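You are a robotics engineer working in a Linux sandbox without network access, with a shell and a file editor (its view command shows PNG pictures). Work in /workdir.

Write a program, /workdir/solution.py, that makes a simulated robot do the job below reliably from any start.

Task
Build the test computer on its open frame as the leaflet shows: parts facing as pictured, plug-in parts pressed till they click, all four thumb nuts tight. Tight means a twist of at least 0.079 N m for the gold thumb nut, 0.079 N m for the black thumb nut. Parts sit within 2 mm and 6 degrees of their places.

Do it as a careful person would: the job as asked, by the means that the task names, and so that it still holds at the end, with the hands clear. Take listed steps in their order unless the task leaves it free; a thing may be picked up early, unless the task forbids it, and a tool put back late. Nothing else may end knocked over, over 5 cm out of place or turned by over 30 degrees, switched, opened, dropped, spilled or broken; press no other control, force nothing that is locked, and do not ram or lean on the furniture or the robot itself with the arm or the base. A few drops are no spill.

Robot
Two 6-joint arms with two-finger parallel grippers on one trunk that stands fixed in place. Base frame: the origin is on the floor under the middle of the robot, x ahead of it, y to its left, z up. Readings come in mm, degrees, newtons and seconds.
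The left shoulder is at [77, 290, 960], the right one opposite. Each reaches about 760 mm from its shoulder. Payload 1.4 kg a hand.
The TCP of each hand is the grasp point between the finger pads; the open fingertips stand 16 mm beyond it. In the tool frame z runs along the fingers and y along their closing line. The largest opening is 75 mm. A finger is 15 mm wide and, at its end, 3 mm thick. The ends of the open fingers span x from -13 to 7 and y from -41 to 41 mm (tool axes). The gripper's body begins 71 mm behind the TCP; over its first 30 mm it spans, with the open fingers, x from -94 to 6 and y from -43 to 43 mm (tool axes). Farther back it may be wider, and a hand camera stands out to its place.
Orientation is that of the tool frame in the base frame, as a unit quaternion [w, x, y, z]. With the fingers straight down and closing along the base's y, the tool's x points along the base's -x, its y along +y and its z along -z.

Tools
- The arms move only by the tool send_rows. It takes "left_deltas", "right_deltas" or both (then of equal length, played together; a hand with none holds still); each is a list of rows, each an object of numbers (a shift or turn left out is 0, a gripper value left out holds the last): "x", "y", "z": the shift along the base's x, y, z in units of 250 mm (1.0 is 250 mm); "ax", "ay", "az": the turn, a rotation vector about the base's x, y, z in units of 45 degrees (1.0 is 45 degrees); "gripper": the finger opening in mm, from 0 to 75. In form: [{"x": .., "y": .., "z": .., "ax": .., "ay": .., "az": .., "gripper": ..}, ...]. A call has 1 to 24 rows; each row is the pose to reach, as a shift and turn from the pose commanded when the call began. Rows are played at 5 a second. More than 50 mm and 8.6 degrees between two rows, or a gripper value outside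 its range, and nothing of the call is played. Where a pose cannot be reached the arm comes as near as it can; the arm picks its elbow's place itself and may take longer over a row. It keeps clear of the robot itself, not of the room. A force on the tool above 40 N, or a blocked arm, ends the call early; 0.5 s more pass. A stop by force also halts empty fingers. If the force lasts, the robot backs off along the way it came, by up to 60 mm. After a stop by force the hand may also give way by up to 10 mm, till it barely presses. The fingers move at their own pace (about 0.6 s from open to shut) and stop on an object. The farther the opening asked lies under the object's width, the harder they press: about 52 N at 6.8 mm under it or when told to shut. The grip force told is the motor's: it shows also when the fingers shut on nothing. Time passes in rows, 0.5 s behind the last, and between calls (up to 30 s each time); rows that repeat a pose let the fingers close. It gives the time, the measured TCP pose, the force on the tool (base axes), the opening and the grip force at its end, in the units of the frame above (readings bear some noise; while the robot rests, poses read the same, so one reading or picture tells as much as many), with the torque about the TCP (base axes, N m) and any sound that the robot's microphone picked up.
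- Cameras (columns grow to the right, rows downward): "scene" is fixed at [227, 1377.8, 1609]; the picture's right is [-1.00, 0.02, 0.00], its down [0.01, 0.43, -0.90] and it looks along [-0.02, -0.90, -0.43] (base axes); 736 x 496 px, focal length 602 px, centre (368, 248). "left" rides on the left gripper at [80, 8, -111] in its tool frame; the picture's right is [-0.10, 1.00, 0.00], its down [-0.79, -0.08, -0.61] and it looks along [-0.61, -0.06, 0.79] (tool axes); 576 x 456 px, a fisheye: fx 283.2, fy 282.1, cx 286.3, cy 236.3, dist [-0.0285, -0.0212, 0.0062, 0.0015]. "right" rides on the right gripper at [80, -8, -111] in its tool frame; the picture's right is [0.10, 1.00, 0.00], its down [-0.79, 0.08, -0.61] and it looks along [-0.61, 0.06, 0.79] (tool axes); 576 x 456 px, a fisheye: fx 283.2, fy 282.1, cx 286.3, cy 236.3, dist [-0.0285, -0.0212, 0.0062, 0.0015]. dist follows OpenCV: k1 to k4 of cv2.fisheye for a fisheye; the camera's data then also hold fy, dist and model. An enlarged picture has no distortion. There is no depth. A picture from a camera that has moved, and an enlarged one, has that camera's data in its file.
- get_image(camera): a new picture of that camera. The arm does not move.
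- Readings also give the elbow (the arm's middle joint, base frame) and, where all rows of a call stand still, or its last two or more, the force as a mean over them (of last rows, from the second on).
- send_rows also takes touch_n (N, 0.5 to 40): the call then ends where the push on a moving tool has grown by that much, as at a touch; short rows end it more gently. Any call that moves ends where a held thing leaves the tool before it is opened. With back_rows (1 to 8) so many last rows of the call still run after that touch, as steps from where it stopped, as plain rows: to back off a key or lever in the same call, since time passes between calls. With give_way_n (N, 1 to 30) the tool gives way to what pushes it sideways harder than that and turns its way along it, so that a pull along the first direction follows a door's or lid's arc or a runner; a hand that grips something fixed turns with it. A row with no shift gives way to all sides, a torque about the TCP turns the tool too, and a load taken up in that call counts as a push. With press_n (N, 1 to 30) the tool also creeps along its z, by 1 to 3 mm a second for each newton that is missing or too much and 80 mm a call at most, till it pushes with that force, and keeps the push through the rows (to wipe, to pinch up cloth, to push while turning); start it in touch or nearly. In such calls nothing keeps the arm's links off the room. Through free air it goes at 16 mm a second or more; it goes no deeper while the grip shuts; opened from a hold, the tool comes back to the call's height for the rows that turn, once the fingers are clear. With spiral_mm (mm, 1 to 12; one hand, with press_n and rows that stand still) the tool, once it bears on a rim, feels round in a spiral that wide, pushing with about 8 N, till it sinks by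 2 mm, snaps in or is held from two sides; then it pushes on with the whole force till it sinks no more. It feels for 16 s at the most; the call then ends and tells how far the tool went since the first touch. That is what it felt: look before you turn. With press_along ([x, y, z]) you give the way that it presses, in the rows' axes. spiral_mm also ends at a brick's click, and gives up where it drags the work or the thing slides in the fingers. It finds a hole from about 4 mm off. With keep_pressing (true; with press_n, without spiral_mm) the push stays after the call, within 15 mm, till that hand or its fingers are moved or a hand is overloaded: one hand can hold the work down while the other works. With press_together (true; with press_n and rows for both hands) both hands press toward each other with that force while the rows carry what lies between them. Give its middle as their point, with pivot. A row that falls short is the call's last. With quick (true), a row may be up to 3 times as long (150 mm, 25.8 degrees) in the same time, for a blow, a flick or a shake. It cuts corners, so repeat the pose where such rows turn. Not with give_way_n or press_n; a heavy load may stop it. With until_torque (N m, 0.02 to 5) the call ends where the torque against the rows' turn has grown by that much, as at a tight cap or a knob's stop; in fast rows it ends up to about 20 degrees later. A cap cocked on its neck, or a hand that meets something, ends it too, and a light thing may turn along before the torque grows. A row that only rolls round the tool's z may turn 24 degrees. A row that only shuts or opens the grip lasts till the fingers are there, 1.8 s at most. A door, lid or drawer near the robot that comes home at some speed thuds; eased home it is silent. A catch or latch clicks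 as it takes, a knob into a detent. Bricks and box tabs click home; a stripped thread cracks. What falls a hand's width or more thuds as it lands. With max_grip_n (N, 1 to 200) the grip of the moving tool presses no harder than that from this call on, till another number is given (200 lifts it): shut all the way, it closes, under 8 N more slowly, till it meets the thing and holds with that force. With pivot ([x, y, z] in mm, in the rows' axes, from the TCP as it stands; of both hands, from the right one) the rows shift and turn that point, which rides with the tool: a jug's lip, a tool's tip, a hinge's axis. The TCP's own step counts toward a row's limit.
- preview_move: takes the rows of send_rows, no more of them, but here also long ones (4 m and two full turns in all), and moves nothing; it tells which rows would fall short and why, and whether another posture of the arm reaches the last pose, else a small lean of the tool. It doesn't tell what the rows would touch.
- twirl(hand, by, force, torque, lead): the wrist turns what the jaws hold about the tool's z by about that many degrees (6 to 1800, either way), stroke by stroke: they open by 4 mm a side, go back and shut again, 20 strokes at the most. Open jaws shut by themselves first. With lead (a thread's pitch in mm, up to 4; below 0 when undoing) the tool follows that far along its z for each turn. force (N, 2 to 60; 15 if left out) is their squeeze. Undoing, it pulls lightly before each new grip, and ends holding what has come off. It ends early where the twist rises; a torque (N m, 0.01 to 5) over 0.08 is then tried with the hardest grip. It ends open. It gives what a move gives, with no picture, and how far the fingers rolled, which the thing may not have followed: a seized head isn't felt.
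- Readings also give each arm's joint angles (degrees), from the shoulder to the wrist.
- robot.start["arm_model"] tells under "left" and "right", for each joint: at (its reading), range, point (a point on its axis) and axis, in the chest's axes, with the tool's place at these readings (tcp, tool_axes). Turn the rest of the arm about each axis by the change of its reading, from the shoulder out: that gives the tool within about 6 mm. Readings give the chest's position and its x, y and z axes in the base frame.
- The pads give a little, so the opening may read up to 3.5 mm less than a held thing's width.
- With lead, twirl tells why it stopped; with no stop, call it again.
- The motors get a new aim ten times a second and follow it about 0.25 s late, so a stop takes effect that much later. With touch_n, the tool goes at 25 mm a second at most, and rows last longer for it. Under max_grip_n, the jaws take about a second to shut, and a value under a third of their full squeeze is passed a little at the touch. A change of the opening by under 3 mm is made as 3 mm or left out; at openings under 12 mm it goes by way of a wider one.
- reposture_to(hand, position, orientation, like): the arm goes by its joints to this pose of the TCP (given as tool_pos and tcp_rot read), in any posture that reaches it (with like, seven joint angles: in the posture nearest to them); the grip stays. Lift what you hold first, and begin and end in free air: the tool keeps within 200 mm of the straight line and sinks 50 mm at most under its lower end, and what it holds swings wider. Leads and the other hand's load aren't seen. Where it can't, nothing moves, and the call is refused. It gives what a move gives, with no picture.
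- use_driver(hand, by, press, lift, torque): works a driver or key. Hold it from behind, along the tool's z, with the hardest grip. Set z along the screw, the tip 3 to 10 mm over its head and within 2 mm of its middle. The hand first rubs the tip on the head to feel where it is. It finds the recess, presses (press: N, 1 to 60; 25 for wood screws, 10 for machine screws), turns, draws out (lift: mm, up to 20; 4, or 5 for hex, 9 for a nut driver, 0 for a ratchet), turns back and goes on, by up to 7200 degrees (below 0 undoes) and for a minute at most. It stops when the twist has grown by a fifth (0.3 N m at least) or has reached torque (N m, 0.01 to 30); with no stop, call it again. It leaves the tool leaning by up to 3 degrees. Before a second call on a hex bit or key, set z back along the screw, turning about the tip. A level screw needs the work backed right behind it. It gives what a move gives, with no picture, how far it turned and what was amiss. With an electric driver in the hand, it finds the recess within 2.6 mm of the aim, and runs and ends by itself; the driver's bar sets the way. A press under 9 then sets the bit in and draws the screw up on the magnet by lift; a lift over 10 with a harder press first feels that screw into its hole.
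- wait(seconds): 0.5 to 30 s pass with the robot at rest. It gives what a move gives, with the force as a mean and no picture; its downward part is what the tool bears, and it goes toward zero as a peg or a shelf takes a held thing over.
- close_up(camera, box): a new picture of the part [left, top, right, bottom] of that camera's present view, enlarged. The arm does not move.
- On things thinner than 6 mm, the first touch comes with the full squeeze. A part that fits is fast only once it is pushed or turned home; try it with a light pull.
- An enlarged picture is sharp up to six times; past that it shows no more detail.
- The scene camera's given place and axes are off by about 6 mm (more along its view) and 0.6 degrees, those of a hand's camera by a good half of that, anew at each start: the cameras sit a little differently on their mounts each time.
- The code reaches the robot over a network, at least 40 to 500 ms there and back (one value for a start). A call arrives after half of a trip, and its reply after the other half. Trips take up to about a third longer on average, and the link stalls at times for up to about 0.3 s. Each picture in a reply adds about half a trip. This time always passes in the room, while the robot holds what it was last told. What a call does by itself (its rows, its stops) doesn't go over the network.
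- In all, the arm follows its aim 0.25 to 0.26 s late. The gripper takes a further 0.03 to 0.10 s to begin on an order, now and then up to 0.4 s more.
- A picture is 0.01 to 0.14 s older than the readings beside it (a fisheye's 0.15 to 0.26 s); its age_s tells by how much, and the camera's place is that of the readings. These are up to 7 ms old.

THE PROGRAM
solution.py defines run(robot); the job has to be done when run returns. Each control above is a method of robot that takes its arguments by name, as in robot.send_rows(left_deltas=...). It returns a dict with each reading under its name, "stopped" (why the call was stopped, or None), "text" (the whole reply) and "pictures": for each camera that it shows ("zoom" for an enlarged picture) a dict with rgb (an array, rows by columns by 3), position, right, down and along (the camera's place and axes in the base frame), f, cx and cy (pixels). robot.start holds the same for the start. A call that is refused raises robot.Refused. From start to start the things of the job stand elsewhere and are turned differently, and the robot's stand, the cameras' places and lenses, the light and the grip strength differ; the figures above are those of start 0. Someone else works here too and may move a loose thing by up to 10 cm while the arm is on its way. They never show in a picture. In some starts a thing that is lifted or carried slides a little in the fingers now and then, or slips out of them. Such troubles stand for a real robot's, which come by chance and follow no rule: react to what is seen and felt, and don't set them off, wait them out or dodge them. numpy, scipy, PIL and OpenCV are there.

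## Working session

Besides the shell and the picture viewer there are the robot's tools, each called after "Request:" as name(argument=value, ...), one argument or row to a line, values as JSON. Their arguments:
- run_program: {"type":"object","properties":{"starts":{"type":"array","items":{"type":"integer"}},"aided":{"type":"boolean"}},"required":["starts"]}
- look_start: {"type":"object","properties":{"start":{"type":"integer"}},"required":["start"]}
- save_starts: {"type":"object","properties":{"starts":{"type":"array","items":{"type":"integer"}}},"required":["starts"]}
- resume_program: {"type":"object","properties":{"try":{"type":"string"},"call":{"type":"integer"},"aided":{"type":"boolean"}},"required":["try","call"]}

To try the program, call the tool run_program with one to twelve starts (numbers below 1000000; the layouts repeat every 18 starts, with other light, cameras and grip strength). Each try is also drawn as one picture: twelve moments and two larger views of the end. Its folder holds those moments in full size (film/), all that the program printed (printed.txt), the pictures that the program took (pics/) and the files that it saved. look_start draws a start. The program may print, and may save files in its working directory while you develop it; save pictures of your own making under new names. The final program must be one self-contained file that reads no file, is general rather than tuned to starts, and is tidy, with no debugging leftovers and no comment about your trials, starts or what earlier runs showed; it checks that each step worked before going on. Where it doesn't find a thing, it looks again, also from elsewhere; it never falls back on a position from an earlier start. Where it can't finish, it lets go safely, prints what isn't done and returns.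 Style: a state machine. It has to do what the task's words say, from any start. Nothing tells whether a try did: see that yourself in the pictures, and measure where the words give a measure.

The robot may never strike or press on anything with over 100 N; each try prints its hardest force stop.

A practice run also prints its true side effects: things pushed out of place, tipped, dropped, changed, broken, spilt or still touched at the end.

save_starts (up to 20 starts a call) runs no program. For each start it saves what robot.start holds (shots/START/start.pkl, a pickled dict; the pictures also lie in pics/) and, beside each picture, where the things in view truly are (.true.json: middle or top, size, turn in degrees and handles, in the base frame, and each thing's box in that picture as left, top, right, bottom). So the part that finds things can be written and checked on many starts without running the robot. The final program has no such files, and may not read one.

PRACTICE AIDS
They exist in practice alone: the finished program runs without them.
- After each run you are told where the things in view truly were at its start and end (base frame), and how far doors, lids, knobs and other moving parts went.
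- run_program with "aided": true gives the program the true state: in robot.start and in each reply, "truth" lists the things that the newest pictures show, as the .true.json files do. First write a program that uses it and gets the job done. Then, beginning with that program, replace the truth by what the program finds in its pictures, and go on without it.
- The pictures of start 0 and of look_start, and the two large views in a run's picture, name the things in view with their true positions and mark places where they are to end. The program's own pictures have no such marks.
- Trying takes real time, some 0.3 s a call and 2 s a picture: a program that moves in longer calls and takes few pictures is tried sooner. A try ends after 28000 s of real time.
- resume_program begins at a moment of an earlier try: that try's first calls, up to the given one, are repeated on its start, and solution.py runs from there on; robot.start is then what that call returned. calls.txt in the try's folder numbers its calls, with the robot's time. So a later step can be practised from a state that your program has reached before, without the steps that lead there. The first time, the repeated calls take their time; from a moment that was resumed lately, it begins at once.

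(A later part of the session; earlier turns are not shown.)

```bash
cd /workdir && cat dev/sim.py sims.sh dev/go.py dev/harness.py dev/ed.py; cat src/d_models.py
```

```text
"""ideal execution of the whole plan in a true layout: sim.py N.. """
exec(open('/workdir/lib.py').read())
import json,sys
TR['quiet']=True
NAMES={'bare mainboard':'mainboard','black thumb nut':'black nut','gold thumb nut':'gold nut','chipset heat sink':'heat sink','contact frame':'contact frame','cooler fan':'fan','open test frame':'frame','start button module':'button','tower cooler':'cooler'}
MORE={4:[('gold nut',621,83)],6:[('gold nut',627,28),('gold nut',635,197)],8:[('gold nut',748,117),('black nut',735,46)]}
def truth(s):
    seen={}
    for c in ('scene','left','right'):
        for t in json.load(open(f'/workdir/shots/{s}/pics/000_{c}.true.json'))['things']: seen[(t['name'],tuple(t['centre']))]=t
    return list(seen.values())
class R0:
    Refused=type('Refused',(Exception,),{})
def world(s):
    R=R0(); R.start=pickle.load(open(f'/workdir/shots/{s}/start.pkl','rb')); job=Job(R); S=job.scene; T=truth(s)
    B=[t for t in T if 'mainboard' in t['name']][0]['centre']; Z=np.zeros((6,6))
    S.bench.put(pose((B[0],B[1],740)),Z)
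    for th,(n,st,_) in zip(S.things,STORED): th.put(S.bench.pose@st,Z)
    for t in T:
        n=NAMES.get(t['name'])
        if n in(None,'mainboard'): continue
        th=[x for x in S.named(n) if x.local is None or 'nut' not in n]
        if not th: continue
        th=th[0]; A=rz(t['yaw']+90)@ry(-t['tilt']); mid=(-16,0,53) if n=='cooler' else th.shape.middle
        P=pose(np.array(t['centre'])-A@mid,A)
        if n=='frame' or 'nut' in n or n=='heat sink': P[2,3]=740 if t['centre'][2]-t['size'][2]/2<742 else 744
        th.put(P,Z)
    for n,x,y in MORE.get(s,()):
        th=[x for x in S.named(n) if x.local is None]
        if th: th[0].put(pose((x,y,740)),Z)
    k=0
    for th in S.things:
        if th.local is None: print('  (missing',th.name,')'); th.put(pose((B[0]-150+40*k,B[1]+135,740))@th.kind.rests[0],Z); k+=1
    for a in S.arms: a.oriented=True; a.goal=a.resting.copy(); a.posture.q=a.resting.copy(); a.opening=75.
    job.state='choose'; job.lookouts=99
    return job
def at(arm,tool): arm.goal=within_range(arm.calibration.exact(tool)); arm.posture.q=arm.goal.copy()
def desc(arm,tool):
    q=arm.calibration.exact(tool); return '%s%.0f/%.0f'%(arm.side[0],(180-lean(tool))*(-1 if tool[2,0]>0.02 else 1),q[2])
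def play(job,verbose=True,only=None):
    S=job.scene; K=job.skills; Z=np.zeros((6,6)); out=[]; n=0
    def goto(arm,tool,opening=None):
        o=S.arms[arm is S.arms[0]]
        if opening is not None: arm.opening=opening
        if o.load is None: o.goal=o.resting.copy(); o.posture.q=o.resting.copy()
        K.planner.way(arm,within_range(arm.calibration.exact(tool))); at(arm,tool)
    while job.steps and n<150:
        st,m,th=job.state,job.move,job.thing; n+=1
        try:
            if st in('choose','arrange','coax'):
                t=time.time(); job.state=getattr(job,st)(); t=time.time()-t
                if t>8: out.append('[%s %.0fs]'%(st,t))
                continue
            job.state='choose'
            if st=='pick':
                goto(m.arm,raised(th.pose@m.grasp,K.headroom(th,m.grasp)),75.); out.append('\n  %s(%.0f): pick w%.0f %s'%(th.name,m.cost,m.width,desc(m.arm,th.pose@m.grasp)))
                at(m.arm,raised(th.pose@m.grasp,35)); th.put(inverse(m.grasp),Z,m.arm); th.width=m.arm.opening=m.width; m.arm.load=th
            elif st=='put_down' or st=='deliver' and isinstance(job.goal,Aside):
                goto(m.arm,raised(m.place,22)@m.grasp); out.append('down@%d,%d l%.0f %s'%(*m.place[:2,3],lean(m.place),desc(m.arm,m.place@m.grasp))); th.put(m.place,Z); m.arm.load=None; at(m.arm,raised(m.place@m.grasp,50))
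            elif st=='hand_over':
                g=th.hand; goto(g,m.place@inverse(th.local)); out.append('over %s -> w%.0f %s'%(desc(g,m.place@inverse(th.local)),m.width,desc(m.arm,m.place@m.grasp)))
                goto(m.arm,m.place@m.grasp@pose((0,0,-55)),m.opening); at(m.arm,m.place@m.grasp); g.load=None; th.put(inverse(m.grasp),Z,m.arm); m.arm.load=th; th.width=m.arm.opening=m.width
                at(g,g.tool@pose((0,0,-55))); K.planner.way(g,g.resting); g.goal=g.resting.copy(); g.posture.q=g.resting.copy()
            elif st=='deliver':
                seat=job.goal; seat.local=inverse(S.computer.pose)@m.place; goto(m.arm,raised(m.place,seat.rim+16)@m.grasp); out.append('SEAT %s gap%.0f'%(desc(m.arm,m.place@m.grasp),(m.opening-m.width)/2))
                th.put(m.place,Z); m.arm.load=None; at(m.arm,raised(m.place@m.grasp,50))
                if seat.screwed: e,a=K.strokes(m.arm,th,seat); out.append('stroke%d tilt%.0f'%(a,180-lean(e)))
                elif len(seat.forces)!=1:
                    try: a,g,o=K.planner.prod(th); out.append('prod '+desc(a,th.pose@g))
                    except Trouble: out.append('NOPROD')
                K.join(th,seat); job.steps.pop(0); job.coaxings=0
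            elif st=='draw': S.computer.put(m.place,Z); out.append('draw%d'%norm(m.shift))
            elif st=='drag':
                goto(m.arm,raised(th.pose@m.grasp,30),m.opening); out.append('\n  drag %s %s o%d %s'%(th.name,m.shift[:2].round(),m.opening,desc(m.arm,th.pose@m.grasp))); th.put(m.place,Z); at(m.arm,raised(m.place@m.grasp,45))
            elif st=='tip_up':
                tools=m.place@tipping_path(m.grasp)[0]; out.append('tip@%d,%d h%d flip%d %s'%(*(m.place-S.bench.pose)[:2,3],heading(m.place),m.grasp,desc(m.arm,tools[0]))); goto(m.arm,raised(tools[0],40),m.opening)
                th.put(m.place@pose((8.5,0,40),rz(0 if th.pose[2,0]>0 else 180)),Z); at(m.arm,raised(tools[-1],45))
            else: raise Trouble('state '+st)
        except Trouble as e:
            out.append('\n  !!! %s %s: %s'%(st,job.thing and job.thing.name,e)); job.state='choose'; job.coaxings=0
            if job.pulls: job.pulls=0; continue
            seat=job.steps.pop(0)
            for a in S.arms:
                a.load=None; a.goal=a.resting.copy(); a.posture.q=a.resting.copy()
            if job.thing in S.things: K.join(job.thing,seat)
    return ' '.join(out)
if __name__=='__main__':
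    for s in map(int,sys.argv[1:]):
        t=time.time(); job=world(s); txt=play(job); open('/tmp/sim%d.txt'%s,'w').write('L%d %.0fs frame@%s\n%s\n'%(s,time.time()-t,job.scene.computer.pose[:2,3].round(),txt))
#!/bin/bash
# shows only the unusual lines of the plan tests
for s in $@; do python3 - $s <<'PY'
import sys,re
L=open('/tmp/sim%s.txt'%sys.argv[1]).read().split('\n'); print(L[0])
out=[]
for l in L[1:]:
    m=re.match(r'\s*([a-z ]+)\((\d+)\)',l)
    if l.strip() and (not m or int(m.group(2))>=8 or 'NOPROD' in l or m.group(1) in('cooler','fan')): out.append(l.strip())
print('   '+'\n   '.join(out).replace('\n   drag',' | drag'))
PY
done
OPT={}
def run(robot):
    if 'at' in OPT:
        robot,job=restore(robot,*(which(robot,OPT['at']) if isinstance(OPT['at'],list) else OPT['at'])); fresh(job)
        if 'state' in OPT: job.state=OPT['state']
        if 'prep' in OPT: OPT['prep'](job)
    else:
        robot=Proxy(robot); job=Job(robot)
    drive(robot,job,until=OPT.get('until'),stop_on_trouble=OPT.get('stop',False),skip=OPT.get('skip',()))
import io, sys, types
class Proxy:
    def __init__(s,robot,n=0): s.t=0; s.text=robot.start.get('text',''); s._r=robot; s.n=n; s.start=robot.start; s.Refused=robot.Refused
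    def __getattr__(s,name):
        if name.startswith('_'): raise AttributeError(name)
        f=getattr(s._r,name)
        def g(**k):
            s.n+=1; r=f(**k); s.t=r.get('t',s.t); s.text=r.get('text','')
            h=[l for l in r.get('text','').splitlines() if l.startswith('heard')]
            if h or r.get('stopped') or 'out of reach' in r.get('text',''): print('   #%d %s %s %s'%(s.n,name,h,r.get('stopped')),[l for l in r['text'].splitlines() if 'reach' in l or 'body' in l])
            return r
        return g
G=globals()
class Pk(pickle.Pickler):
    def persistent_id(s,o):
        if isinstance(o,Proxy): return 'robot'
        if isinstance(o,type) and G.get(o.__name__) is o and o.__module__==G['__name__']: return 'class:'+o.__name__
        if 'Kind' in G and isinstance(o,Kind) and getattr(o,'key',None): return 'kind:'+o.key
        if isinstance(o,np.ndarray) and o.size>200000: return 'none'
        if isinstance(o,Relief): return 'none'
class Up(pickle.Unpickler):
    def persistent_load(s,p):
        if p=='robot': return s.robot
        if p=='none': return None
        if p.startswith('kind:'): return s.kinds[p[5:]]
        return G[p[6:]]
def save(robot,obj,tag=''):
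    for n,k in obj.scene.kinds.items(): k.key=n
    with open('ck%04d.pkl'%robot.n,'wb') as f: Pk(f).dump((obj,TR['n']))
    open('ck%04d.txt'%robot.n,'w').write(robot.text)
    print('== checkpoint',robot.n,tag)
def restore(robot,run,call):
    robot=Proxy(robot,call)
    u=Up(open(glob.glob('/workdir/runs/%s*/ck%04d.pkl'%(run,call))[0],'rb')); u.robot=robot; u.kinds=catalogue()
    obj,TR['n']=u.load()
    sk=getattr(obj,'skills',obj); sk.planner.__dict__.pop('bare',None)
    for o,d in [(obj,dict(failed=None,start_afresh=False,hand=None,lookouts=20,coaxings=0))]+[(t,dict(last=None)) for t in obj.scene.things]+EXTRA(obj):
        for k,v in d.items(): o.__dict__.setdefault(k,v)
    for t in obj.scene.things:
        if t is not obj.scene.computer: t.shape=t.kind.shape
    return robot,obj
import glob
def where(scene):
    for t in scene.things: print('  %-14s'%t.name,None if t.local is None else ((t.middle-scene.bench.pose[:3,3]).round(1).tolist(),round(heading(t.pose)),round(lean(t.pose))),t.seen)
def rel(K,thing,local):
    d=inverse(K.scene.computer.pose@local)@thing.pose; return 'rel %s %s'%(d[:3,3].round(2),turn_of(d).round(1))
def snap(K,A,points,margin=20):
    v=K.scene.zoom(A,points,margin); TR['n']+=1; cv2.imwrite('m%03d.jpg'%TR['n'],np.clip(v.rgb,0,255).astype(np.uint8)[::-1,::-1,::-1]); print('snap',TR['n'])

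def drive(robot,job,until=None,stop_on_trouble=True,skip=()):
    """runs the state machine with checkpoints"""
    t0=time.time()
    while job.state is not None:
        st=job.state
        while job.state=='choose' and job.steps and job.steps[0].name in skip: job.steps.pop(0)
        if st not in('choose',): save(robot,job,'%s %s t=%.0f real=%.0f'%(st,job.thing and job.thing.name,robot.t,time.time()-t0))
        if until and until(job): return
        if st=='recover' and stop_on_trouble: return
        job.advance()
    print('END calls',robot.n,'t',robot.t,'real %.0f'%(time.time()-t0))
def fresh(job,keep=False):
    """new step definitions for a restored job"""
    new=seats(job.scene.computer); n=len(job.steps); 
    new=new[len(new)-n:]
    if n and job.goal is job.steps[0]:
        new[0].local=job.goal.local; new[0].clicked=job.goal.clicked; job.goal=new[0]
    job.steps=new

def EXTRA(job): return []
def which(robot,options):
    """the (run, call) among some that this resumed start is"""
    best=None
    for run,call in options:
        lines=open(glob.glob('/workdir/runs/%s*/calls.txt'%run)[0]).read().splitlines()
        t=[float(l.split()[1]) for l in lines if l.split()[0]==str(call)]
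        f=glob.glob('/workdir/runs/%s*/ck%04d.txt'%(run,call))
        if 't' in robot.start and t: d=abs(robot.start['t']-t[0])
        elif f:
            import difflib; d=1-difflib.SequenceMatcher(None,open(f[0]).read(),robot.start.get('text','')).ratio()
        else: d=50
        if best is None or d<best[0]: best=d,run,call
    print('resuming',best); return best[1:]
def sub(path,a,b,n=1):
    path='/workdir/src/'+[f for f in __import__('os').listdir('/workdir/src') if f.startswith(path)][0] if len(path)==1 else path
    s=open(path).read(); assert s.count(a)>=1,(path,a); assert n==0 or s.count(a)==1,('many',path,a); open(path,'w').write(s.replace(a,b))
def swap(path,start,end,new):
    path='/workdir/src/'+[f for f in __import__('os').listdir('/workdir/src') if f.startswith(path)][0]
    s=open(path).read(); i=s.index(start); j=s.index(end,i+1) if end else len(s); open(path,'w').write(s[:i]+new+s[j:])


# -------------------------------------------------------------------- models
# A part's axes are those of the finished computer: x away from the viewer of the leaflet, y to the left, z up.

FINGER = (74, 77, 76)
TIP = 16.0
FINGER_LEVELS = ((TIP, -5.9, 0.1, 2.8), (-11.3, -29.7, 0.9, 7.6), (-52.0, -65.4, 3.5, 24.5))


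def hand_body():
    """Gripper body, wrist and camera in the tool frame."""
    return [box((-94, 7), (-43, 43), (-86, -62), None, sharp=False),
            rod(-44, 0, 60, (-200, -86), None, sides=8, sharp=False),
            box((-20, 75), (-12, 12), (-150, -125), None, sharp=False),
            box((-18, 18), (-20, 20), (-25, -1), None, pose((80, 0, -111), ry(-37)), sharp=False)]


@functools.lru_cache(maxsize=64)
def hand_shape(opening):
    solids = hand_body()
    for side in (1, -1):
        rings = [oblong((back, 6.6), (side * (opening / 2 + inner), side * (opening / 2 + outer)), z)
                 for z, back, inner, outer in FINGER_LEVELS]
        solids += [Solid(rings[0], rings[1], FINGER), Solid(rings[1], rings[2], FINGER),
                   box((-94, 7), sorted((side * (opening / 2 + 3), side * (opening / 2 + 25))), (-66, -52), None,
                       sharp=False)]
    return Shape(solids)


GREEN, SILVER, WHITE, BLACK = (50, 88, 62), (166, 170, 168), (172, 172, 158), (34, 35, 35)
BLUE, RED, GREY, PITCH = (52, 92, 150), (142, 54, 49), (58, 60, 60), (18, 18, 18)
BRASS, COPPER, SNOW, TRAY = (140, 118, 58), (176, 111, 68), (212, 215, 205), (139, 140, 128)
GOLD, CONTACTS = (150, 125, 55), (148, 130, 66)
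BEVEL = (1.2, 1.2)
CPU_AT, STUD_SPREAD, HOLE_SPREAD = (16.0, -12.0), 42.0, 78.0


def threaded_stud(x, y, zs, colour, width, start):
    """A hexagonal spacer with a pointed thread on it. zs: foot, shoulder and tip."""
    return [rod(x, y, width, zs[:2], colour, sides=6, start=start),
            rod(x, y, 4.1, (zs[1], zs[2] - 1.4), SILVER, sides=10),
            rod(x, y, (4.1, 2.0), (zs[2] - 1.4, zs[2]), SILVER, sides=10)]


def board_model():
    """Origin: the middle of the top face."""
    x, y = CPU_AT
    solids = [box((-85, 85), (-85, 85), (-1.6, 0), GREEN), box((61.5, 85.4), (-59.7, 44.2), (0, 28.2), SILVER),
              box(span(x, 41), span(y, 41), (0, 2.9), WHITE), box(span(x, 32.8), span(y, 32.8), (0, 3), (105, 94, 62)),
              prism([(x - 20.6, y + 20.6), (x - 13.4, y + 20.6), (x - 20.6, y + 13.4)], (0, 5.1), (150, 58, 50)),
              *well(-13, 53, (26.5, 26.5), (0, 4.8), 3, BLACK, BEVEL), box(span(-13, 25), span(53, 25), (0, 1), GREY),
              *well(16, 76, (91.8, 8.3), (0, 10.3), 3, BLUE, BEVEL), box(span(16, 90), span(76, 6), (0, 1), BLUE),
              *well(-4, -76, (56.8, 14.8), (0, 10.9), 3.1, WHITE, BEVEL), box(span(-4, 55), span(-76, 12), (0, 1), WHITE)]
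    solids += [box(span(53.1, 7.3), span(-44 + 11 * k, 7.3), (0, 4.2), GREY) for k in range(7)]
    solids += [rod(36 + 9 * k, 55, 6.4, (0, 7.9), SILVER, sides=10) for k in range(3)]
    for slot in (-44, -63):
        solids += well(slot, 0, (8.3, 139.7), (0, 6.9), 3, BLACK, BEVEL)
        solids.append(box(span(slot, 6), span(0, 138), (0, 1), PITCH))
    for side in (1, -1):
        solids += threaded_stud(x, y + side * STUD_SPREAD, (0, 5.9, 19.6), (110, 112, 110), 8.6, 0)
        solids.append(wall(span(x, 46.8), span(y + side * 21.9, 3), (0, 5.5), WHITE, (0, -side), BEVEL))
        for end in (1, -1):
            solids += [wall(span(x + end * 21.9, 3), span(y + side * 17.2, 12.4), (0, 5.5), WHITE, (-end, 0), BEVEL),
                       rod(end * HOLE_SPREAD, side * HOLE_SPREAD, 9.5, (0, 0.05), SILVER),
                       rod(end * HOLE_SPREAD, side * HOLE_SPREAD, 4.6, (0, 0.08), (85, 88, 85))]
    return Shape(solids)


def processor_model():
    def cut(half, corner):
        return [(half, half), (corner - half, half), (-half, half - corner), (-half, -half), (half, -half)]

    stripe = [(-16.6, 5.7), (-5.7, 16.6), (-9.4, 16.6), (-16.6, 9.4)]
    return Shape([prism(cut(20, 7), (0, 1.6), GREEN), prism(cut(18.5, 7.3), (1.6, 4.7), SILVER),
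                  prism(stripe, (4.7, 4.75), (165, 60, 54))])


def contact_frame_model():
    solids = well(0, 0, (54, 54), (0, 7), 8, RED, BEVEL)
    for side in (1, -1):
        solids += [box((-9, 9), span(side * 38.5, 25), (0, 7), RED),
                   rod(0, side * STUD_SPREAD, 4.7, (6.9, 7.03), (50, 22, 20))]
    return Shape(solids)


PLATE_TOP, BOARD_ON_FRAME = 10.6, (0.0, 20.0, 22.2)
STUDS = [(x, BOARD_ON_FRAME[1] + y) for x in (-HOLE_SPREAD, HOLE_SPREAD) for y in (-HOLE_SPREAD, HOLE_SPREAD)]


def frame_model():
    """Origin: on the bench under the middle of the plate."""
    arc = np.radians(np.linspace(0, 90, 4))
    arc = 8 * np.c_[np.cos(arc), np.sin(arc)]
    outline = np.vstack([arc @ rz(90 * k)[:2, :2].T + np.multiply(corner, (92, 112))
                         for k, corner in enumerate(((1, 1), (-1, 1), (-1, -1), (1, -1)))])
    z = PLATE_TOP
    solids = [prism(outline, (4.6, z), (60, 61, 61)), box((-88, 88), (-108, 108), (0, 4.6), None, sharp=False),
              *well(35, -101, (76.8, 13.9), (z, z + 22), 3, (170, 94, 44), BEVEL),
              box(span(35, 75), span(-101, 12), (z, z + 1), (80, 46, 28)),
              *well(-62, -99, (22.7, 22.7), (z, z + 5.2), 3, WHITE, BEVEL)]
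    for x, y in STUDS:
        solids += threaded_stud(x, y, (z, z + 10, z + 19.3), BRASS, 9.8, 30)
    return Shape(solids)


def nut_model(colour):
    return Shape([rod(0, 0, 13.55, (0, 13.55), colour), rod(0, 0, (13.55, 10.1), (13.55, 14.85), colour),
                  rod(0, 0, 4.5, (-0.02, 1), PITCH, sides=10)])


def heat_sink_model():
    pins = [box(span(4.5 * i, 2.1), span(4.5 * j, 2.1), (4.8, 17.9), (42, 70, 115))
            for i in range(-2, 3) for j in range(-2, 3)]
    return Shape([box((-10, 10), (-10, 10), (0, 4.8), (26, 44, 76)), *pins])


def button_model():
    foot, body = (-7.2, 7.2), (-8, 8)
    return Shape([Solid(oblong(foot, foot, 0), oblong(body, body, 0.8), BLACK), box(body, body, (0.8, 17.1), BLACK),
                  rod(0, 0, 12.5, (17.1, 21.1), (46, 108, 60))])


def memory_model():
    section = [(-3.4, 7), (3.4, 7), (3.4, 31.7), (2.3, 32.8), (-2.3, 32.8), (-3.4, 31.7)]
    return Shape([Solid(*(level(section, y)[:, [0, 2, 1]] for y in (-66.3, 66.3)), (94, 72, 140)),
                  box((-0.8, 0.8), (-66.5, 66.5), (0, 7), CONTACTS), box((-3.6, 3.6), (34.2, 64.5), (27.8, 32.9), SNOW),
                  box((-3.5, 3.5), (10.1, 51.4), (12.2, 26.6), SNOW)])


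def power_model():
    cans = [rod(-18.1 - 8.2 * k, 1.9, 7.3, (4.6, 22.6), SILVER, pose(axes=ry(90)), sides=10) for k in range(3)]
    return Shape([box((-25, 25), (-4, 4), (0, 11), WHITE), box((-24, 24), (-3.8, -2), (11, 38.4), (175, 148, 50)),
                  box((-22, 0), (-2, 4.1), (13.5, 36.5), GREY), *cans])


def drive_model():
    return Shape([box((-35, 35), (-3.5, 3.5), (0, 8), BLACK), box((-35, 35), (-3.5, 3.5), (8, 100), (70, 126, 130)),
                  box((-35.3, -20.1), (-3.8, 3.8), (94.3, 100.1), SNOW),
                  box((-28.2, 28.2), (-3.55, 0), (31.5, 79.6), SNOW),
                  box((-28.2, 28.2), (-3.55, 0), (79.6, 92), (225, 125, 45))])


def card_model():
    return Shape([box((-72, 70.2), (-0.8, 0.8), (9.3, 68), (128, 60, 62)), box((-42.5, 42.5), (-0.8, 0.8), (0, 9.3), CONTACTS),
                  box((-66, 43.5), (0.8, 15.9), (16.2, 66), BLACK), box((70.2, 71.2), (-1.8, 17), (9.6, 77.4), SILVER),
                  box((57, 70.2), (0.8, 12.1), (24, 52.6), (42, 74, 125))])


CRADLE_AT = (-34.0, 0.0, 28.0)


def cooler_model():
    x = CRADLE_AT[0]
    solids = [box((-18.5, 18.5), (-18.5, 18.5), (0, 13), COPPER),
              box((-17.9, 17.9), (-39.9, 39.9), (35.5, 103.8), (140, 142, 143)),
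              box((-17.9, 17.9), (-39.9, 39.9), (103.8, 105.8), GREY),
              *well(x, 0, (31.8, 86.6), (26, 46), 3, BLACK, BEVEL), box(span(x, 31.8), (-43.3, 43.3), (26, 28), BLACK)]
    for side in (1, -1):
        solids += [rod(11 * k, side * 26, 6.6, (105.8, 107.9), COPPER, sides=8, start=22.5) for k in (-1, 0, 1)]
        solids.append(box((-14, 14), sorted((side * 9, side * 29)), (13, 35.5), None, sharp=False))
    return Shape(solids)


def fan_model():
    """Origin: the fan's middle. The grille with the bright hub faces -x."""
    solids = [box((-12.5, 12.5), (-40, 40), (-40, 40), (46, 48, 48))]
    for side, hub in ((-1, SILVER), (1, (46, 48, 48))):
        face = pose((12.5 * side, 0, 0), ry(90 * side))
        solids += [rod(0, 0, 75, (0, 0.02), None, face, sharp=False), rod(0, 0, 27.6, (0, 0.5), hub, face, sharp=side < 0)]
        solids += [rod(i * 35.4, j * 35.4, 6, (0, 0.05), SILVER, face, sides=10) for i in (1, -1) for j in (1, -1)]
    return Shape(solids)


def board_tray_model():
    """Origin: on the bench under the middle of the mainboard."""
    return Shape([box((-192.9, 73), (-104, 104), (0, 4), TRAY), box((-65, 65), (-65, 65), (4, 19.5), None, sharp=False),
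                  box(span(-150, 22), span(60, 22), (4, 16), TRAY),
                  *(box(span(-150, 24), span(-35 + side * 28.3, 15.5), (4, 16), TRAY) for side in (1, -1))])


HOLDERS = {"near memory": (-115.2, 30, 8.3, 140, 12), "far memory": (-72.3, 30, 8.3, 140, 12),
           "power": (-93.2, -87.2, 57.3, 15, 13.2), "drive": (32, -33, 77, 14.3, 24.4),
           "card": (52, -97.3, 92, 8.3, 12.3), "fan": (-11.2, 60, 32, 87, 15.8), "cooler": (102, 60, 44, 44, 14.7)}


def rack_model():
    """The tray with the upright holders. Origin: on the bench under its middle."""
    solids = [box((-141, 141), (-119.7, 119.7), (0, 4), TRAY)]
    for x, y, length, width, height in HOLDERS.values():
        solids += well(x, y, (length, width), (4, height), 3, TRAY, BEVEL)
    return Shape(solids)


MAT, BENCH_TOP = (110, 138, 152), 740.0
BENCH_X, BENCH_Y, RACK_AT = (-240.0, 560.0), (-780.0, 175.0), (-51.9, -535.0, 0.0)


def mat_model():
    """The mat, the leaflet's stand and a keep-out block over other people's things."""
    leaflet = pose((284, -221, 0), rz(-5))
    return Shape([Solid(oblong((-122, 95), (-205, 205), 0), oblong((60, 95), (-205, 205), 270), None, leaflet, sharp=False),
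                  box(BENCH_X, (-1600, BENCH_Y[1]), (-30, 0), MAT, sharp=False),
                  box(BENCH_X, (-1600, BENCH_Y[0]), (0, 7), None, sharp=False),
                  box(BENCH_X, (-1600, BENCH_Y[0] - 100), (0, 90), None, sharp=False)])


def trays():
    return [(board_tray_model(), pose()), (rack_model(), pose(RACK_AT))]
```

```bash
cd /workdir && cat src/f_arm.py; cat dev/trace.py
```

```text
# ---------------------------------------------------------------------- arms

class Trouble(Exception):
    """A step did not go as it should."""


class Arm:
    """One arm. Poses given to it are true ones: it allows for calibration, friction, load and soft joints."""

    STIFFNESS = np.array([80.0, 80.0, 80.0, 10.0, 10.0, 10.0]) * 1000 * np.pi / 180
    LAG = np.array([0.25, 0.75, 0.6, 0.55, 0.45, 0.33])
    RUN_UP = np.array([0.35, 0.8, 0.8, 0.8, 0.7, 0.7])

    def __init__(self, robot, side, belief):
        self.robot, self.side, self.chain = robot, side, Chain(side)
        self.posture, self.clicks = Posture(np.zeros(6), np.zeros(6)), 0
        self.note(robot.start)
        self.aim = self.posture.q.copy()
        self.lens = View(robot.start["pictures"][side])
        self.calibration = Calibration(self.chain, inverse(self.chain.tool(self.aim)) @ self.lens.read, belief)
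        self.leads = np.array([-self.LAG, self.LAG])
        self.resting = self.chain.joints(pose((350, 430 * self.chain.mirror, 1000), hand_axes(10 * self.chain.mirror, 8)))
        self.goal, self.load, self.gain, self.oriented = self.aim.copy(), None, np.ones(3), False

    @property
    def tool(self):
        return self.calibration.tool(self.posture)

    @property
    def eye(self):
        return self.calibration.eye(self.posture)

    def note(self, reply):
        w, x, y, z = reply[self.side + "_tcp_rot"]
        self.posture.q = self.chain.joints(pose(reply[self.side + "_tool_pos"], Rotation.from_quat((x, y, z, w)).as_matrix()))
        self.opening, self.force = reply[self.side + "_gripper_width"], np.array(reply[self.side + "_ft_force"])
        self.moment = np.array(reply[self.side + "_moment"])
        self.reply, self.heard = reply, " ".join(line for line in reply["text"].splitlines() if line.startswith("heard"))
        self.clicks += "click" in self.heard or "snap" in self.heard

    def picture(self, box=None):
        if box is None:
            picture = self.robot.get_image(camera=self.side)["pictures"][self.side]
        else:
            picture = self.robot.close_up(camera=self.side, box=[float(edge) for edge in box])["pictures"]["zoom"]
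        view = View(picture, gain=self.gain)
        self.posture.q = self.chain.joints(view.read @ inverse(self.calibration.mount))
        self.calibration.wander(1.0)
        view.eye = self.eye
        return view

    def yielding(self, q, force, point):
        """Degrees that the joints give way to a force at a point in the tool frame."""
        points, hinges, tool = self.chain.links(q)
        return (np.cross(apply(tool, point) - points, force) * hinges).sum(1) / self.STIFFNESS

    def command(self, q, way):
        """The joint command under which the arm stops at q when it comes from a given side."""
        aim = q + self.leads.mean(0) + way * (self.leads[1] - self.leads[0]) / 2
        if self.load is not None:
            aim = aim + self.yielding(q, UP * self.load.kind.weight, apply(self.load.local, self.load.kind.centre))
        return aim

    def play(self, aims, opening=None, **options):
        """Sends joint commands as rows."""
        aims = [np.clip(aim, np.maximum(JOINT_LOW, (-180, -180, 16, -180, -180, -180)) + 0.1, JOINT_HIGH - 0.1) for aim in aims]
        while aims:
            part, aims, start = aims[:24], aims[24:], self.chain.tool(self.aim)
            steps = [np.r_[(tool[:3, 3] - start[:3, 3]) / 250, turn_of(tool[:3, :3] @ start[:3, :3].T) / 45]
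                     for tool in map(self.chain.tool, part)]
            rows = [dict(zip(("x", "y", "z", "ax", "ay", "az"), map(float, step))) for step in steps]
            if opening is not None:
                rows[0]["gripper"] = opening
            self.note(self.robot.send_rows(**{self.side + "_deltas": rows}, **options))
            self.calibration.wander(np.abs(part[-1] - self.aim).max())
            for aim in part:
                self.posture.trend = np.clip(self.posture.trend + (aim - self.aim) / self.LAG, -1, 1)
                self.aim = aim
            if self.reply["stopped"] or "out of reach" in self.reply["text"]:
                reason = self.reply["stopped"] or "out of reach"
                self.relax()
                raise Trouble(f"the {self.side} arm was stopped: {reason}")

    def relax(self):
        """Makes the present pose the commanded one."""
        self.aim, self.goal = self.posture.q.copy(), self.posture.q.copy()
        tool = self.chain.tool(self.aim)
        x, y, z, w = Rotation.from_matrix(tool[:3, :3]).as_quat()
        self.note(self.robot.reposture_to(hand=self.side, position=tool[:3, 3].tolist(), orientation=[w, x, y, z]))

    def timed(self, aims, speed):
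        """Rows along a string of commands that start and end gently. speed: millimetres a row at the most."""
        aims = np.array([self.aim, *aims])
        shares = np.linspace(0, 1, 9)[1:, None]
        fine = np.vstack([aims[:1], *(a + shares * (b - a) for a, b in zip(aims, aims[1:]))])
        tools = [self.chain.tool(q) for q in fine]
        steps = [gap(a, b) for a, b in zip(tools, tools[1:])]
        clock = np.cumsum([0.0] + [max(far / speed, wide / min(7.5, speed / 3)) + 1e-9 for far, wide in steps])
        count = math.ceil(clock[-1]) + 2
        pace = np.minimum(np.minimum(np.arange(1, count + 1), np.arange(count, 0, -1)), 3.0)
        pace = np.full(count, 1.0) if count < 5 else pace
        while clock[-1] * pace.max() / pace.sum() > 1.0:
            pace = np.insert(pace, len(pace) // 2, pace.max())
        moments = np.cumsum(pace) / pace.sum() * clock[-1]
        rows = np.stack([np.interp(moments, clock, joint) for joint in fine.T], 1)
        return [*rows, rows[-1]]

    def commands(self, path):
        """Commands for a string of joint positions, each leading in the direction in which the joint moves."""
        aims, way, last = [], self.posture.trend, self.goal
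        for q in path:
            way = np.clip(way + (q - last) / 0.1, -1, 1)
            aims.append(self.command(q, way))
            last = q
        return aims

    def follow(self, path, speed=40.0):
        self.play(self.timed(self.commands(path), speed))
        self.goal = path[-1]

    def line(self, start, end):
        """Joint positions along the straight way between two poses."""
        count = math.ceil(max(gap(start, end)) / 8) + 1
        path = [self.calibration.exact(blend(start, end, share)) for share in np.linspace(0, 1, count + 1)[1:]]
        return [within_range(q) for q in path]

    def slide(self, tool, speed=12.0):
        self.follow(self.line(self.tool, tool), speed)

    def approach(self, tool, back):
        """Comes to a pose from a little way back, with every joint running up from a known side."""
        start = within_range(self.calibration.exact(shifted(tool, back)))
        step = self.calibration.exact(tool) - start
        way = np.where(np.abs(step) > 0.15, np.sign(step), (1, 1, 1, 1, 1, self.chain.mirror))
        q = self.calibration.exact(tool, way)
        behind = q - way * np.maximum(np.abs(step), self.RUN_UP)
        first, second, last = self.command(behind, -way), self.command(behind, way), self.command(q, way)
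        count = max(4, math.ceil(norm(back) / 6))
        rows = self.timed([first], 15.0) + [second + (last - second) * share for share in np.linspace(0, 1, count + 1)]
        self.play([*rows, last])
        self.goal, side = q, (way > 0).astype(int)
        effect = self.chain.jacobian(q) * np.repeat((1.0, 2.5), 3)[:, None]
        miss = np.clip(np.linalg.solve(effect.T @ effect + 0.8 * np.eye(6), effect.T @ effect @ (q - self.posture.q)), -1, 1)
        self.leads[side, np.arange(6)] += 0.5 * miss
        self.leads[1 - side, np.arange(6)] += 0.2 * miss
        self.leads = np.clip(self.leads, [-2.4 * self.LAG, 0 * self.LAG], [0 * self.LAG, 2.4 * self.LAG])

    def push(self, tool, force, point, rows=5):
        """Aims at a pose and leans toward it with a force that acts at a point in the tool frame."""
        q = self.calibration.exact(tool)
        aim = self.command(q, np.zeros(6)) + self.yielding(q, force, point)
        self.play([self.aim + (aim - self.aim) * share for share in (*np.linspace(0, 1, rows + 1)[1:], 1.0)])
        self.goal = self.posture.q.copy()

    def haul(self, path, force, point):
        """Moves along joint positions against a force."""
        forces = np.broadcast_to(force, (len(path), 3))
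        aims = [aim + self.yielding(q, load, point) for aim, q, load in zip(self.commands(path), path, forces)]
        self.play(self.timed(aims, 6.0))
        self.goal = self.posture.q.copy()

    def stir(self, tool, radius, force, point):
        """Presses down at a pose while going round it in ever smaller circles."""
        angles = np.radians(np.arange(0, 22 * 50, 50))
        ways = np.c_[np.cos(angles), np.sin(angles), 0 * angles]
        sizes = np.linspace(1.0, 0.25, len(ways))
        path = [self.calibration.exact(shifted(tool, radius * size * way)) for size, way in zip(sizes, ways)]
        forces = [force * (0.25 * size * np.cross(UP, way) - UP) for size, way in zip(sizes, ways)]
        aims = [aim + self.yielding(q, load, point) for aim, q, load in zip(self.commands(path), path, forces)]
        q = self.calibration.exact(tool)
        self.play([*aims, *[self.command(q, np.zeros(6)) + self.yielding(q, -force * UP, point)] * 2])
        self.goal = self.posture.q.copy()

    def spin(self, tool, angle, step, force=np.zeros(3), middle=None, opening=None):
        """Turns the hand from a pose about a vertical axis, by so many degrees a row, after setting the fingers."""
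        count, middle = math.ceil(abs(angle) / step), tool[:3, 3] if middle is None else middle
        shares = np.r_[0.5, np.arange(1.5, count + 1), count + 1] / (count + 1)
        path = [self.calibration.exact(turned_about(tool, middle, rz(angle * share))) for share in shares]
        aims = [aim + self.yielding(q, force, np.zeros(3)) for aim, q in zip(self.commands(path), path)]
        self.play([self.aim] * (opening is not None) + [*aims, aims[-1]], opening, quick=step > 7)
        self.goal = path[-1]

    def grip(self, opening):
        self.note(self.robot.send_rows(**{self.side + "_deltas": [{"gripper": float(np.clip(opening, 0, 75))}] * 2}))


def within_range(q):
    return np.clip(q, np.maximum(JOINT_LOW, (-180, -180, 18, -180, -180, -180)), JOINT_HIGH)
import pickle, time, os
np.set_printoptions(linewidth=200,suppress=True,precision=2)
TR={'n':0,'save':True,'dir':'.','quiet':False}
def overlay(view,things,others=(),most=1500):
    im=np.ascontiguousarray(np.clip(view.rgb,0,255).astype(np.uint8))
    for k,(sh,T) in enumerate(things):
        o=Outline(view,sh,T,others,most)
        for p,w in zip(view.project(apply(T,o.points)),o.weight):
            cv2.circle(im,(int(round(p[0]*8)),int(round(p[1]*8))),6,(255,0,255) if w==1 else (255,255,0) if w>.5 else (0,255,255),-1,cv2.LINE_AA,3)
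    return im
def trace(what,*a):
    if what in('measure','identify'):
        name,m,good,view,scene=a; TR['n']+=1
        if not TR['quiet']: print('%03d %s %-13s %s q%.2f s%.2f c%.2f n%d su%.1f tw%s @%s'%(TR['n'],what[:4],name,'ok ' if good else 'BAD',m.quality,m.support,m.colours,m.count,m.surprise,m.twist.round(1),m.frame[:3,3].round(1)))
        if TR['save']:
            im=overlay(view,[(m.shape,m.frame)],m.others)[::-1,::-1].copy()
            cv2.putText(im,'%d %s %.2f'%(TR['n'],name,m.quality),(4,18),0,.6,(0,255,0) if good else (255,0,0),2)
            cv2.imwrite(os.path.join(TR['dir'],'m%03d.jpg'%TR['n']),im[...,::-1],[cv2.IMWRITE_JPEG_QUALITY,88])
    elif not TR['quiet']: print(what,*[np.round(x,2) if isinstance(x,(np.ndarray,float)) else x for x in a])
```

```bash
cd /workdir && cat src/g_sight.py
```

```text
# --------------------------------------------------------------------- scene

def in_holder(name, height=5.0, axes=None):
    return pose(np.add(RACK_AT, (*HOLDERS[name][:2], height)), axes)


STORED = [("mainboard", pose((0, 0, 21.6)), (1.5, 1.5, 0.3, 0.3, 0.3, 1.0)),
          ("processor", pose((-150, 60, 16)), (4, 4, 0.3, 0.5, 0.5, 7)),
          ("contact frame", pose((-150, -35, 16)), (8, 5, 1.5, 1, 8, 3)),
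          ("memory", in_holder("near memory", 4, ry(3.4)), (0.5, 0.5, 0.5, 0.4, 3, 0.4)),
          ("memory", in_holder("far memory", 4, ry(-3.4)), (0.5, 0.5, 0.5, 0.4, 3, 0.4)),
          ("power module", in_holder("power", 4), (0.5, 0.5, 0.5, 2, 0.5, 0.7)),
          ("drive", in_holder("drive", 4), (0.5, 1.0, 0.5, 2, 0.5, 0.7)),
          ("card", in_holder("card", 4), (0.5, 1.0, 0.5, 3, 0.5, 0.5)),
          ("cooler", in_holder("cooler", 4), (1, 1, 0.5, 1, 1, 1)),
          ("fan", in_holder("fan", 44), (1, 1, 0.5, 1, 2, 1))]
LANDMARKS = (("mainboard",), ("memory", "power module", "drive", "card"))
LOOSE = ["frame", "heat sink", "gold nut", "gold nut", "button", "black nut", "black nut"]
LYING, TILTED = np.array([1.0, 1.0, 0.3, 0.5, 0.5, 1.0]), np.array([1.0, 1.0, 4.0, 8.0, 8.0, 1.0])


def across_sight(view, point):
    return np.linalg.svd((point - view.eye[:3, 3])[None])[2][1:]


class Scene:
    """The bench and all that is on it, kept up to date from the hands' pictures."""

    def __init__(self, robot):
        self.belief = Belief()
        self.arms = [Arm(robot, side, self.belief) for side in ("left", "right")]
        common = np.zeros((6, len(self.belief.covariance)))
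        for arm in self.arms:
            common[:, arm.calibration.slot][:, Calibration.STAND] = lever(pose((500, 0, BENCH_TOP)), arm.chain.base).T
        self.belief.covariance += common.T @ variances((40, 40, 8, 0.7, 0.7, 2.5)) @ common
        self.kinds = catalogue()
        self.mat = mat_model()
        self.bench = Thing("bench", Kind(joined([(self.mat, pose()), *trays()]), MAT, 0.0), self.belief)
        stocks = [[(self.kinds[name].shape, stored) for name, stored, _ in STORED if name in names] for names in LANDMARKS]
        self.landmarks = [Thing("tray", Kind(joined([tray, *stock]), TRAY, 0.0), self.belief) for tray, stock in zip(trays(), stocks)]
        self.fingers = Thing("fingers", Kind(hand_shape(75.0), FINGER, 0.0), self.belief)
        self.things = [Thing(name, self.kinds[name], self.belief) for name in [entry[0] for entry in STORED] + LOOSE]
        self.computer = self.named("frame")[0]

    def named(self, name):
        return [thing for thing in self.things if thing.name == name]

    def placed(self):
        return [thing for thing in self.things if thing.local is not None]

    def is_loose(self, thing):
        """Whether a thing is out of the places in the trays."""
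        return not any(name == thing.name and norm((self.bench.pose @ stored - thing.pose)[:3, 3]) < 25 for name, stored, _ in STORED)

    def scenery(self, *without):
        """Shapes and poses of all that a camera may see."""
        hands = [(hand_shape(round(arm.opening, 1)), arm.tool) for arm in self.arms if self.fingers not in without]
        if any(thing in self.landmarks for thing in without):
            return [(self.mat, self.bench.pose), *hands]
        return [(thing.shape, thing.pose) for thing in [self.bench, *self.placed()]
                if thing.local is not None and thing not in without] + hands

    # ---- measuring

    def match(self, arm, view, thing):
        """Fits a thing to a picture, as widely as the doubt about it asks."""
        view.eye = arm.eye
        middle, radius = thing.middle, min(thing.shape.radius, 150.0)
        rows = thing.rows(middle) - arm.calibration.eye_rows(arm.posture, middle)
        sight = middle - view.eye[:3, 3]
        noise = variances([0.08] * 3 + [math.degrees(0.08 / radius)] * 3)
        noise[:3, :3] += np.outer(sight, sight) * (0.14 / radius + 1.0 / radius ** 2) ** 2
        match = Match([view], thing.shape, thing.pose, self.belief.doubt(rows) + noise, self.scenery(thing)).solve()
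        match.rows, match.colours = rows, match.colouring()
        match.quality = math.sqrt(match.support * match.colours) * (match.count >= 8)
        return match

    def adopt(self, match):
        self.belief.learn(match.rows, match.prior, match.twist, match.covariance)

    def measure(self, arm, view, thing, least=0.42):
        match = self.match(arm, view, thing)
        good = match.quality >= least and match.surprise < 7.0
        trace("measure", thing.name, match, good, view, self)
        if good:
            self.adopt(match)
            view.eye, thing.seen = arm.eye, True
        return good

    def exposure(self, view, thing, frame=None):
        """The share of a thing that is in a picture and not hidden."""
        points = apply(thing.pose if frame is None else frame, thing.shape.edges.mean(1)[::len(thing.shape.edges) // 60 + 1])
        reach = np.linalg.norm(points - view.eye[:3, 3], axis=1)
        depth = cast(self.scenery(thing), view.eye[:3, 3], unit(points - view.eye[:3, 3]))[0]
        return np.mean(view.shows(view.project(points)) & (depth > reach - 5))

    def zoom(self, arm, points, margin=10.0):
        """An enlarged picture of some points and their surroundings."""
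        lens = arm.lens
        lens.eye = arm.eye
        pixels = lens.project(np.asarray(points))
        low, high = pixels.min(0), pixels.max(0)
        least = max(48.0 * (lens.rays((low + high) / 2) @ lens.eye[:3, 2]) ** 2, 16.0)
        half = min(max((high - low).max() / 2 + margin / lens.grain(np.mean(points, axis=0)), least), 200.0)
        middle = np.clip((low + high) / 2, half + 1, lens.size - half - 1)
        return self.picture(arm, [*(middle - half), *(middle + half)])

    def picture(self, arm, box=None):
        """A new picture, with its exposure and tint set by what is known to be in it."""
        view = arm.picture(box)
        if arm.oriented:
            pixels = np.stack(np.meshgrid(*(np.linspace(4, size - 5, 24) for size in view.size)), -1).reshape(-1, 2)
            _, colour, normal, _ = cast(self.scenery(), view.eye[:3, 3], view.rays(pixels))
            expected, seen = shaded(colour, normal), sample(view.blurred(1.5), pixels)
            good = ~np.isnan(expected[:, 0]) & (likeness(seen, expected) > 0.25) & view.shows(pixels)
            if good.sum() > 40:
                view.rgb, view.blurs = view.rgb * np.float32(np.median((expected[good] + 5) / (seen[good] + 5), axis=0)), {}
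        return view

    def look_at(self, arm, thing, least=0.45):
        """Measures a thing in an enlarged picture."""
        doubt = self.belief.doubt(thing.rows(thing.middle) - arm.calibration.eye_rows(arm.posture, thing.middle))
        margin = 8.0 + min(1.5 * math.sqrt(np.trace(doubt[:3, :3])), 30.0)
        return self.measure(arm, self.zoom(arm, apply(thing.pose, thing.shape.corners), margin), thing, least)

    # ---- getting to know the cameras and the bench

    def calibrate(self, arm):
        """Learns from the fingers how the camera sits, and from the mat how it tints."""
        view = arm.picture()
        pixels = np.stack(np.meshgrid(*(np.arange(0, size, 4) for size in view.size)), -1).reshape(-1, 2)
        colours = sample(view.rgb, pixels[view.rays(pixels)[:, 2] < -0.5])
        mat = colours[likeness(colours, np.array(MAT, float)) > 0.5]
        if len(mat) > 200:
            arm.gain = arm.gain * MAT / np.median(mat, axis=0)
        self.fingers.shape = hand_shape(round(arm.opening, 1))
        self.fingers.put(pose(), np.zeros((6, 6)), arm)
        tips = [(x, y * (arm.opening / 2 + 10), z) for x, z in ((7, TIP), (-30, -20)) for y in (-1, 1)]
        return self.measure(arm, self.zoom(arm, apply(arm.tool, tips)), self.fingers, 0.3)

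    def orient(self, arm):
        """Finds the trays in an arm's first pictures, with the help of the parts stored on them."""
        view = arm.picture()
        if self.bench.local is None:
            arm.oriented = any(self.try_bench(arm, view, pixel) for pixel in self.spots(view, self.kinds["mainboard"], None))
            for thing, (_, stored, spread) in zip(self.things, STORED if arm.oriented else ()):
                thing.put(self.bench.pose @ stored, variances(spread))
            return
        for tray in sorted(self.landmarks, key=lambda tray: view.grain(tray.middle)):
            view.eye = arm.eye
            if self.exposure(view, tray) > 0.75 and view.grain(tray.middle) < 1.7:
                arm.oriented |= self.look_at(arm, tray, 0.55)

    def try_bench(self, arm, view, pixel):
        """Takes a green patch for the mainboard on its tray, and sees whether that fits."""
        stored, before = STORED[0][1], self.belief.covariance.copy()
        point = view.on_level(pixel, BENCH_TOP + stored[2, 3])
        for thing in (self.bench, *self.landmarks):
            thing.put(pose(point - stored[:3, 3]), np.zeros((6, 6)))
        self.belief.tie(across_sight(view, point) @ arm.calibration.eye_rows(arm.posture, point)[:3], np.eye(2) * 20.0 ** 2)
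        if not self.look_at(arm, self.landmarks[0], 0.58):
            self.bench.local, self.belief.covariance = None, before
            return False
        offset = arm.calibration.values[:3] * (1, 1, 0)
        for thing in (self.bench, *self.landmarks):
            thing.local = shifted(thing.local, -offset)
        for each in self.arms:
            each.calibration.values[:3] -= offset
        return True

    # ---- finding things

    def ground(self, view):
        """For a grid of pixels: the colours expected, and where nothing new can be made out."""
        grid = np.stack(np.meshgrid(*(np.arange(0, size, 2) for size in view.size)), -1)
        x, y, _ = np.moveaxis(apply(inverse(self.bench.pose), view.on_level(grid, BENCH_TOP + 20)), -1, 0)
        inside = (x > BENCH_X[0] - 60) & (x < 330) & (y > BENCH_Y[0]) & (y < BENCH_Y[1] + 30) & view.shows(grid)
        expected = np.full((*inside.shape, 3), np.nan)
        _, colour, normal, _ = cast(self.scenery(), view.eye[:3, 3], view.rays(grid[inside]))
        expected[inside] = shaded(colour, normal)
        return expected

    def spots(self, view, kind, expected):
        """Pixels where a patch of the kind's colour shows that nothing known accounts for."""
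        seen = view.blurred(0.7)[::2, ::2]
        like = likeness(seen, kind.mark)
        if expected is not None and kind.shape.radius < 20:
            like = np.maximum(like, likeness(seen, 0.75 * kind.mark + 0.25 * expected))
        mask = like > 0.4
        if expected is not None:
            known = np.isnan(expected[..., 0]) | (likeness(np.nan_to_num(expected), kind.mark) > 0.4)
            mask &= (like > likeness(seen, expected)) & ~known
        size = 1 + 2 * (kind.shape.radius > 40)
        mask = cv2.morphologyEx(mask.astype(np.uint8), cv2.MORPH_OPEN, np.ones((2, 2) if size == 1 else (size, size)))
        mask = cv2.morphologyEx(mask, cv2.MORPH_CLOSE, np.ones((size, size)))
        _, _, stats, centres = cv2.connectedComponentsWithStats(mask)
        found = []
        for cells, pixel in zip(stats[1:, cv2.CC_STAT_AREA], 2 * centres[1:]):
            area = cells * (2 * view.grain(view.on_level(pixel, BENCH_TOP + 10))) ** 2
            if 0.1 * kind.patch < area < 6 * kind.shape.radius ** 2 and view.rays(pixel)[2] < -0.25:
                found.append((abs(math.log(area / kind.patch)), pixel))
        return [pixel for _, pixel in sorted(found, key=lambda entry: entry[0])[:4]]

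    def support(self, point):
        """Height of what lies under a point."""
        fixed = [(thing.shape, thing.pose) for thing in (self.bench, self.computer) if thing.local is not None]
        offsets = np.array([(0, 0, 0), (4, 0, 0), (-4, 0, 0), (0, 4, 0), (0, -4, 0)])
        drops = [cast(fixed, np.r_[point[:2], BENCH_TOP + 300] + offset, -UP[None])[0][0] for offset in offsets]
        return BENCH_TOP + 300 - min(np.median(drops), 300.0)

    def guesses(self, view, thing, ray):
        """Rated resting poses that put the thing's coloured patch on a ray, best first."""
        kind, origin, others = thing.kind, view.eye[:3, 3], self.scenery(thing)
        random = np.random.default_rng(0)
        jitter = random.normal(size=(48, 6)) * (*[0.1 * kind.shape.radius + 0.5] * 2, 0, 0, 0, 8)
        rated = []
        for rank, rest in enumerate(kind.rests):
            height = apply(rest, kind.mark_at)[2]
            floor = self.support(origin + ray * (BENCH_TOP + height - origin[2]) / ray[2])
            point = origin + ray * (floor + height - origin[2]) / ray[2]
            for yaw in range(0, 360 // kind.repeats if abs(rest[2, 2]) > 0.99 else 360, 30):
                frame = pose(axes=rz(yaw)) @ rest
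                frame = shifted(frame, point - apply(frame, kind.mark_at))
                frames = twisted(frame, apply(frame, kind.shape.middle), jitter)
                scores = Pattern(view, kind.shape, frame, others).rate(frames)
                rated.append((scores.max() * (1.0 if rank == 0 else 0.96), frames[scores.argmax()]))
        return sorted(rated, key=lambda entry: -entry[0])

    def try_pose(self, arm, view, thing, frame, spread):
        """Fits a thing from a guess that was read off this picture. Gives the fit and the belief that goes with it."""
        before = self.belief.covariance.copy()
        thing.put(frame, variances(spread * (80, 80, 1, 1, 1, 10)))
        rows = thing.rows(thing.middle) - arm.calibration.eye_rows(arm.posture, thing.middle)
        self.belief.tie(across_sight(view, thing.middle) @ rows[:3], np.eye(2) * (0.06 * thing.shape.radius + 0.6) ** 2)
        match = self.match(arm, view, thing)
        match.belief, self.belief.covariance, thing.local = self.belief.covariance, before, None
        return match

    def identify(self, arm, view, thing, pixel):
        """Looks whether a coloured patch is the thing, and how it lies."""
        ray = view.rays(pixel)
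        guesses = self.guesses(view, thing, ray)
        if guesses[0][0] < 0.25:
            return False
        if thing.shape.radius < 90 * view.grain(guesses[0][1][:3, 3]):
            view = self.zoom(arm, apply(guesses[0][1], thing.shape.corners), 0.5 * thing.shape.radius)
            guesses = self.guesses(view, thing, ray)
            if guesses[0][0] < 0.35:
                return False
        spread = TILTED if 30 < thing.shape.radius < 120 else LYING
        best = max((self.try_pose(arm, view, thing, frame, spread) for _, frame in guesses[:5]),
                   key=lambda match: match.quality + 0.03 * (lean(match.frame) < 30))
        good = best.quality >= (0.56 if thing.shape.radius < 20 else 0.52) and self.exposure(view, thing, best.frame) > 0.65
        trace("identify", thing.name, best, good, view, self)
        if good:
            self.belief.covariance, thing.local, thing.hand, thing.seen = best.belief, best.guess, None, True
            self.adopt(best)
        return good

    def plainly_shown(self, view, thing):
        return view.grain(thing.middle) < 0.25 + 0.1 * min(thing.shape.radius, 14.0) and self.exposure(view, thing) > 0.7

    def looks_right(self, view, thing):
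        """Whether the colours in a wide picture are much as the thing should make them."""
        jitter = np.random.default_rng(0).normal(size=(60, 6)) * (2.5, 2.5, 0.5, 0, 0, 1)
        pattern = Pattern(view, thing.shape, thing.pose, self.scenery(thing))
        return pattern.rate(twisted(thing.pose, thing.middle, jitter)).max() > 0.42

    def scan(self, arm):
        """Takes a wide picture, checks what is known against it and looks in it for what is missing."""
        view = self.picture(arm)
        things = sorted(self.things, key=lambda thing: -thing.shape.radius)
        for thing in things:
            if thing.local is not None and thing.hand is None and self.plainly_shown(view, thing):
                if not (thing.seen and self.looks_right(view, thing)):
                    self.belief.loosen(thing, variances((1.5, 1.5, 0.1, 0.3, 0.3, 3.0)) * thing.seen)
                    if not self.look_at(arm, thing, 0.52):
                        thing.forget()
                    view.eye = arm.eye
        expected = None
        for thing in things:
            if thing.local is None:
                expected = self.ground(view) if expected is None else expected
                if any(self.identify(arm, view, thing, pixel) for pixel in self.spots(view, thing.kind, expected)):
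                    expected, view.eye = None, arm.eye
```

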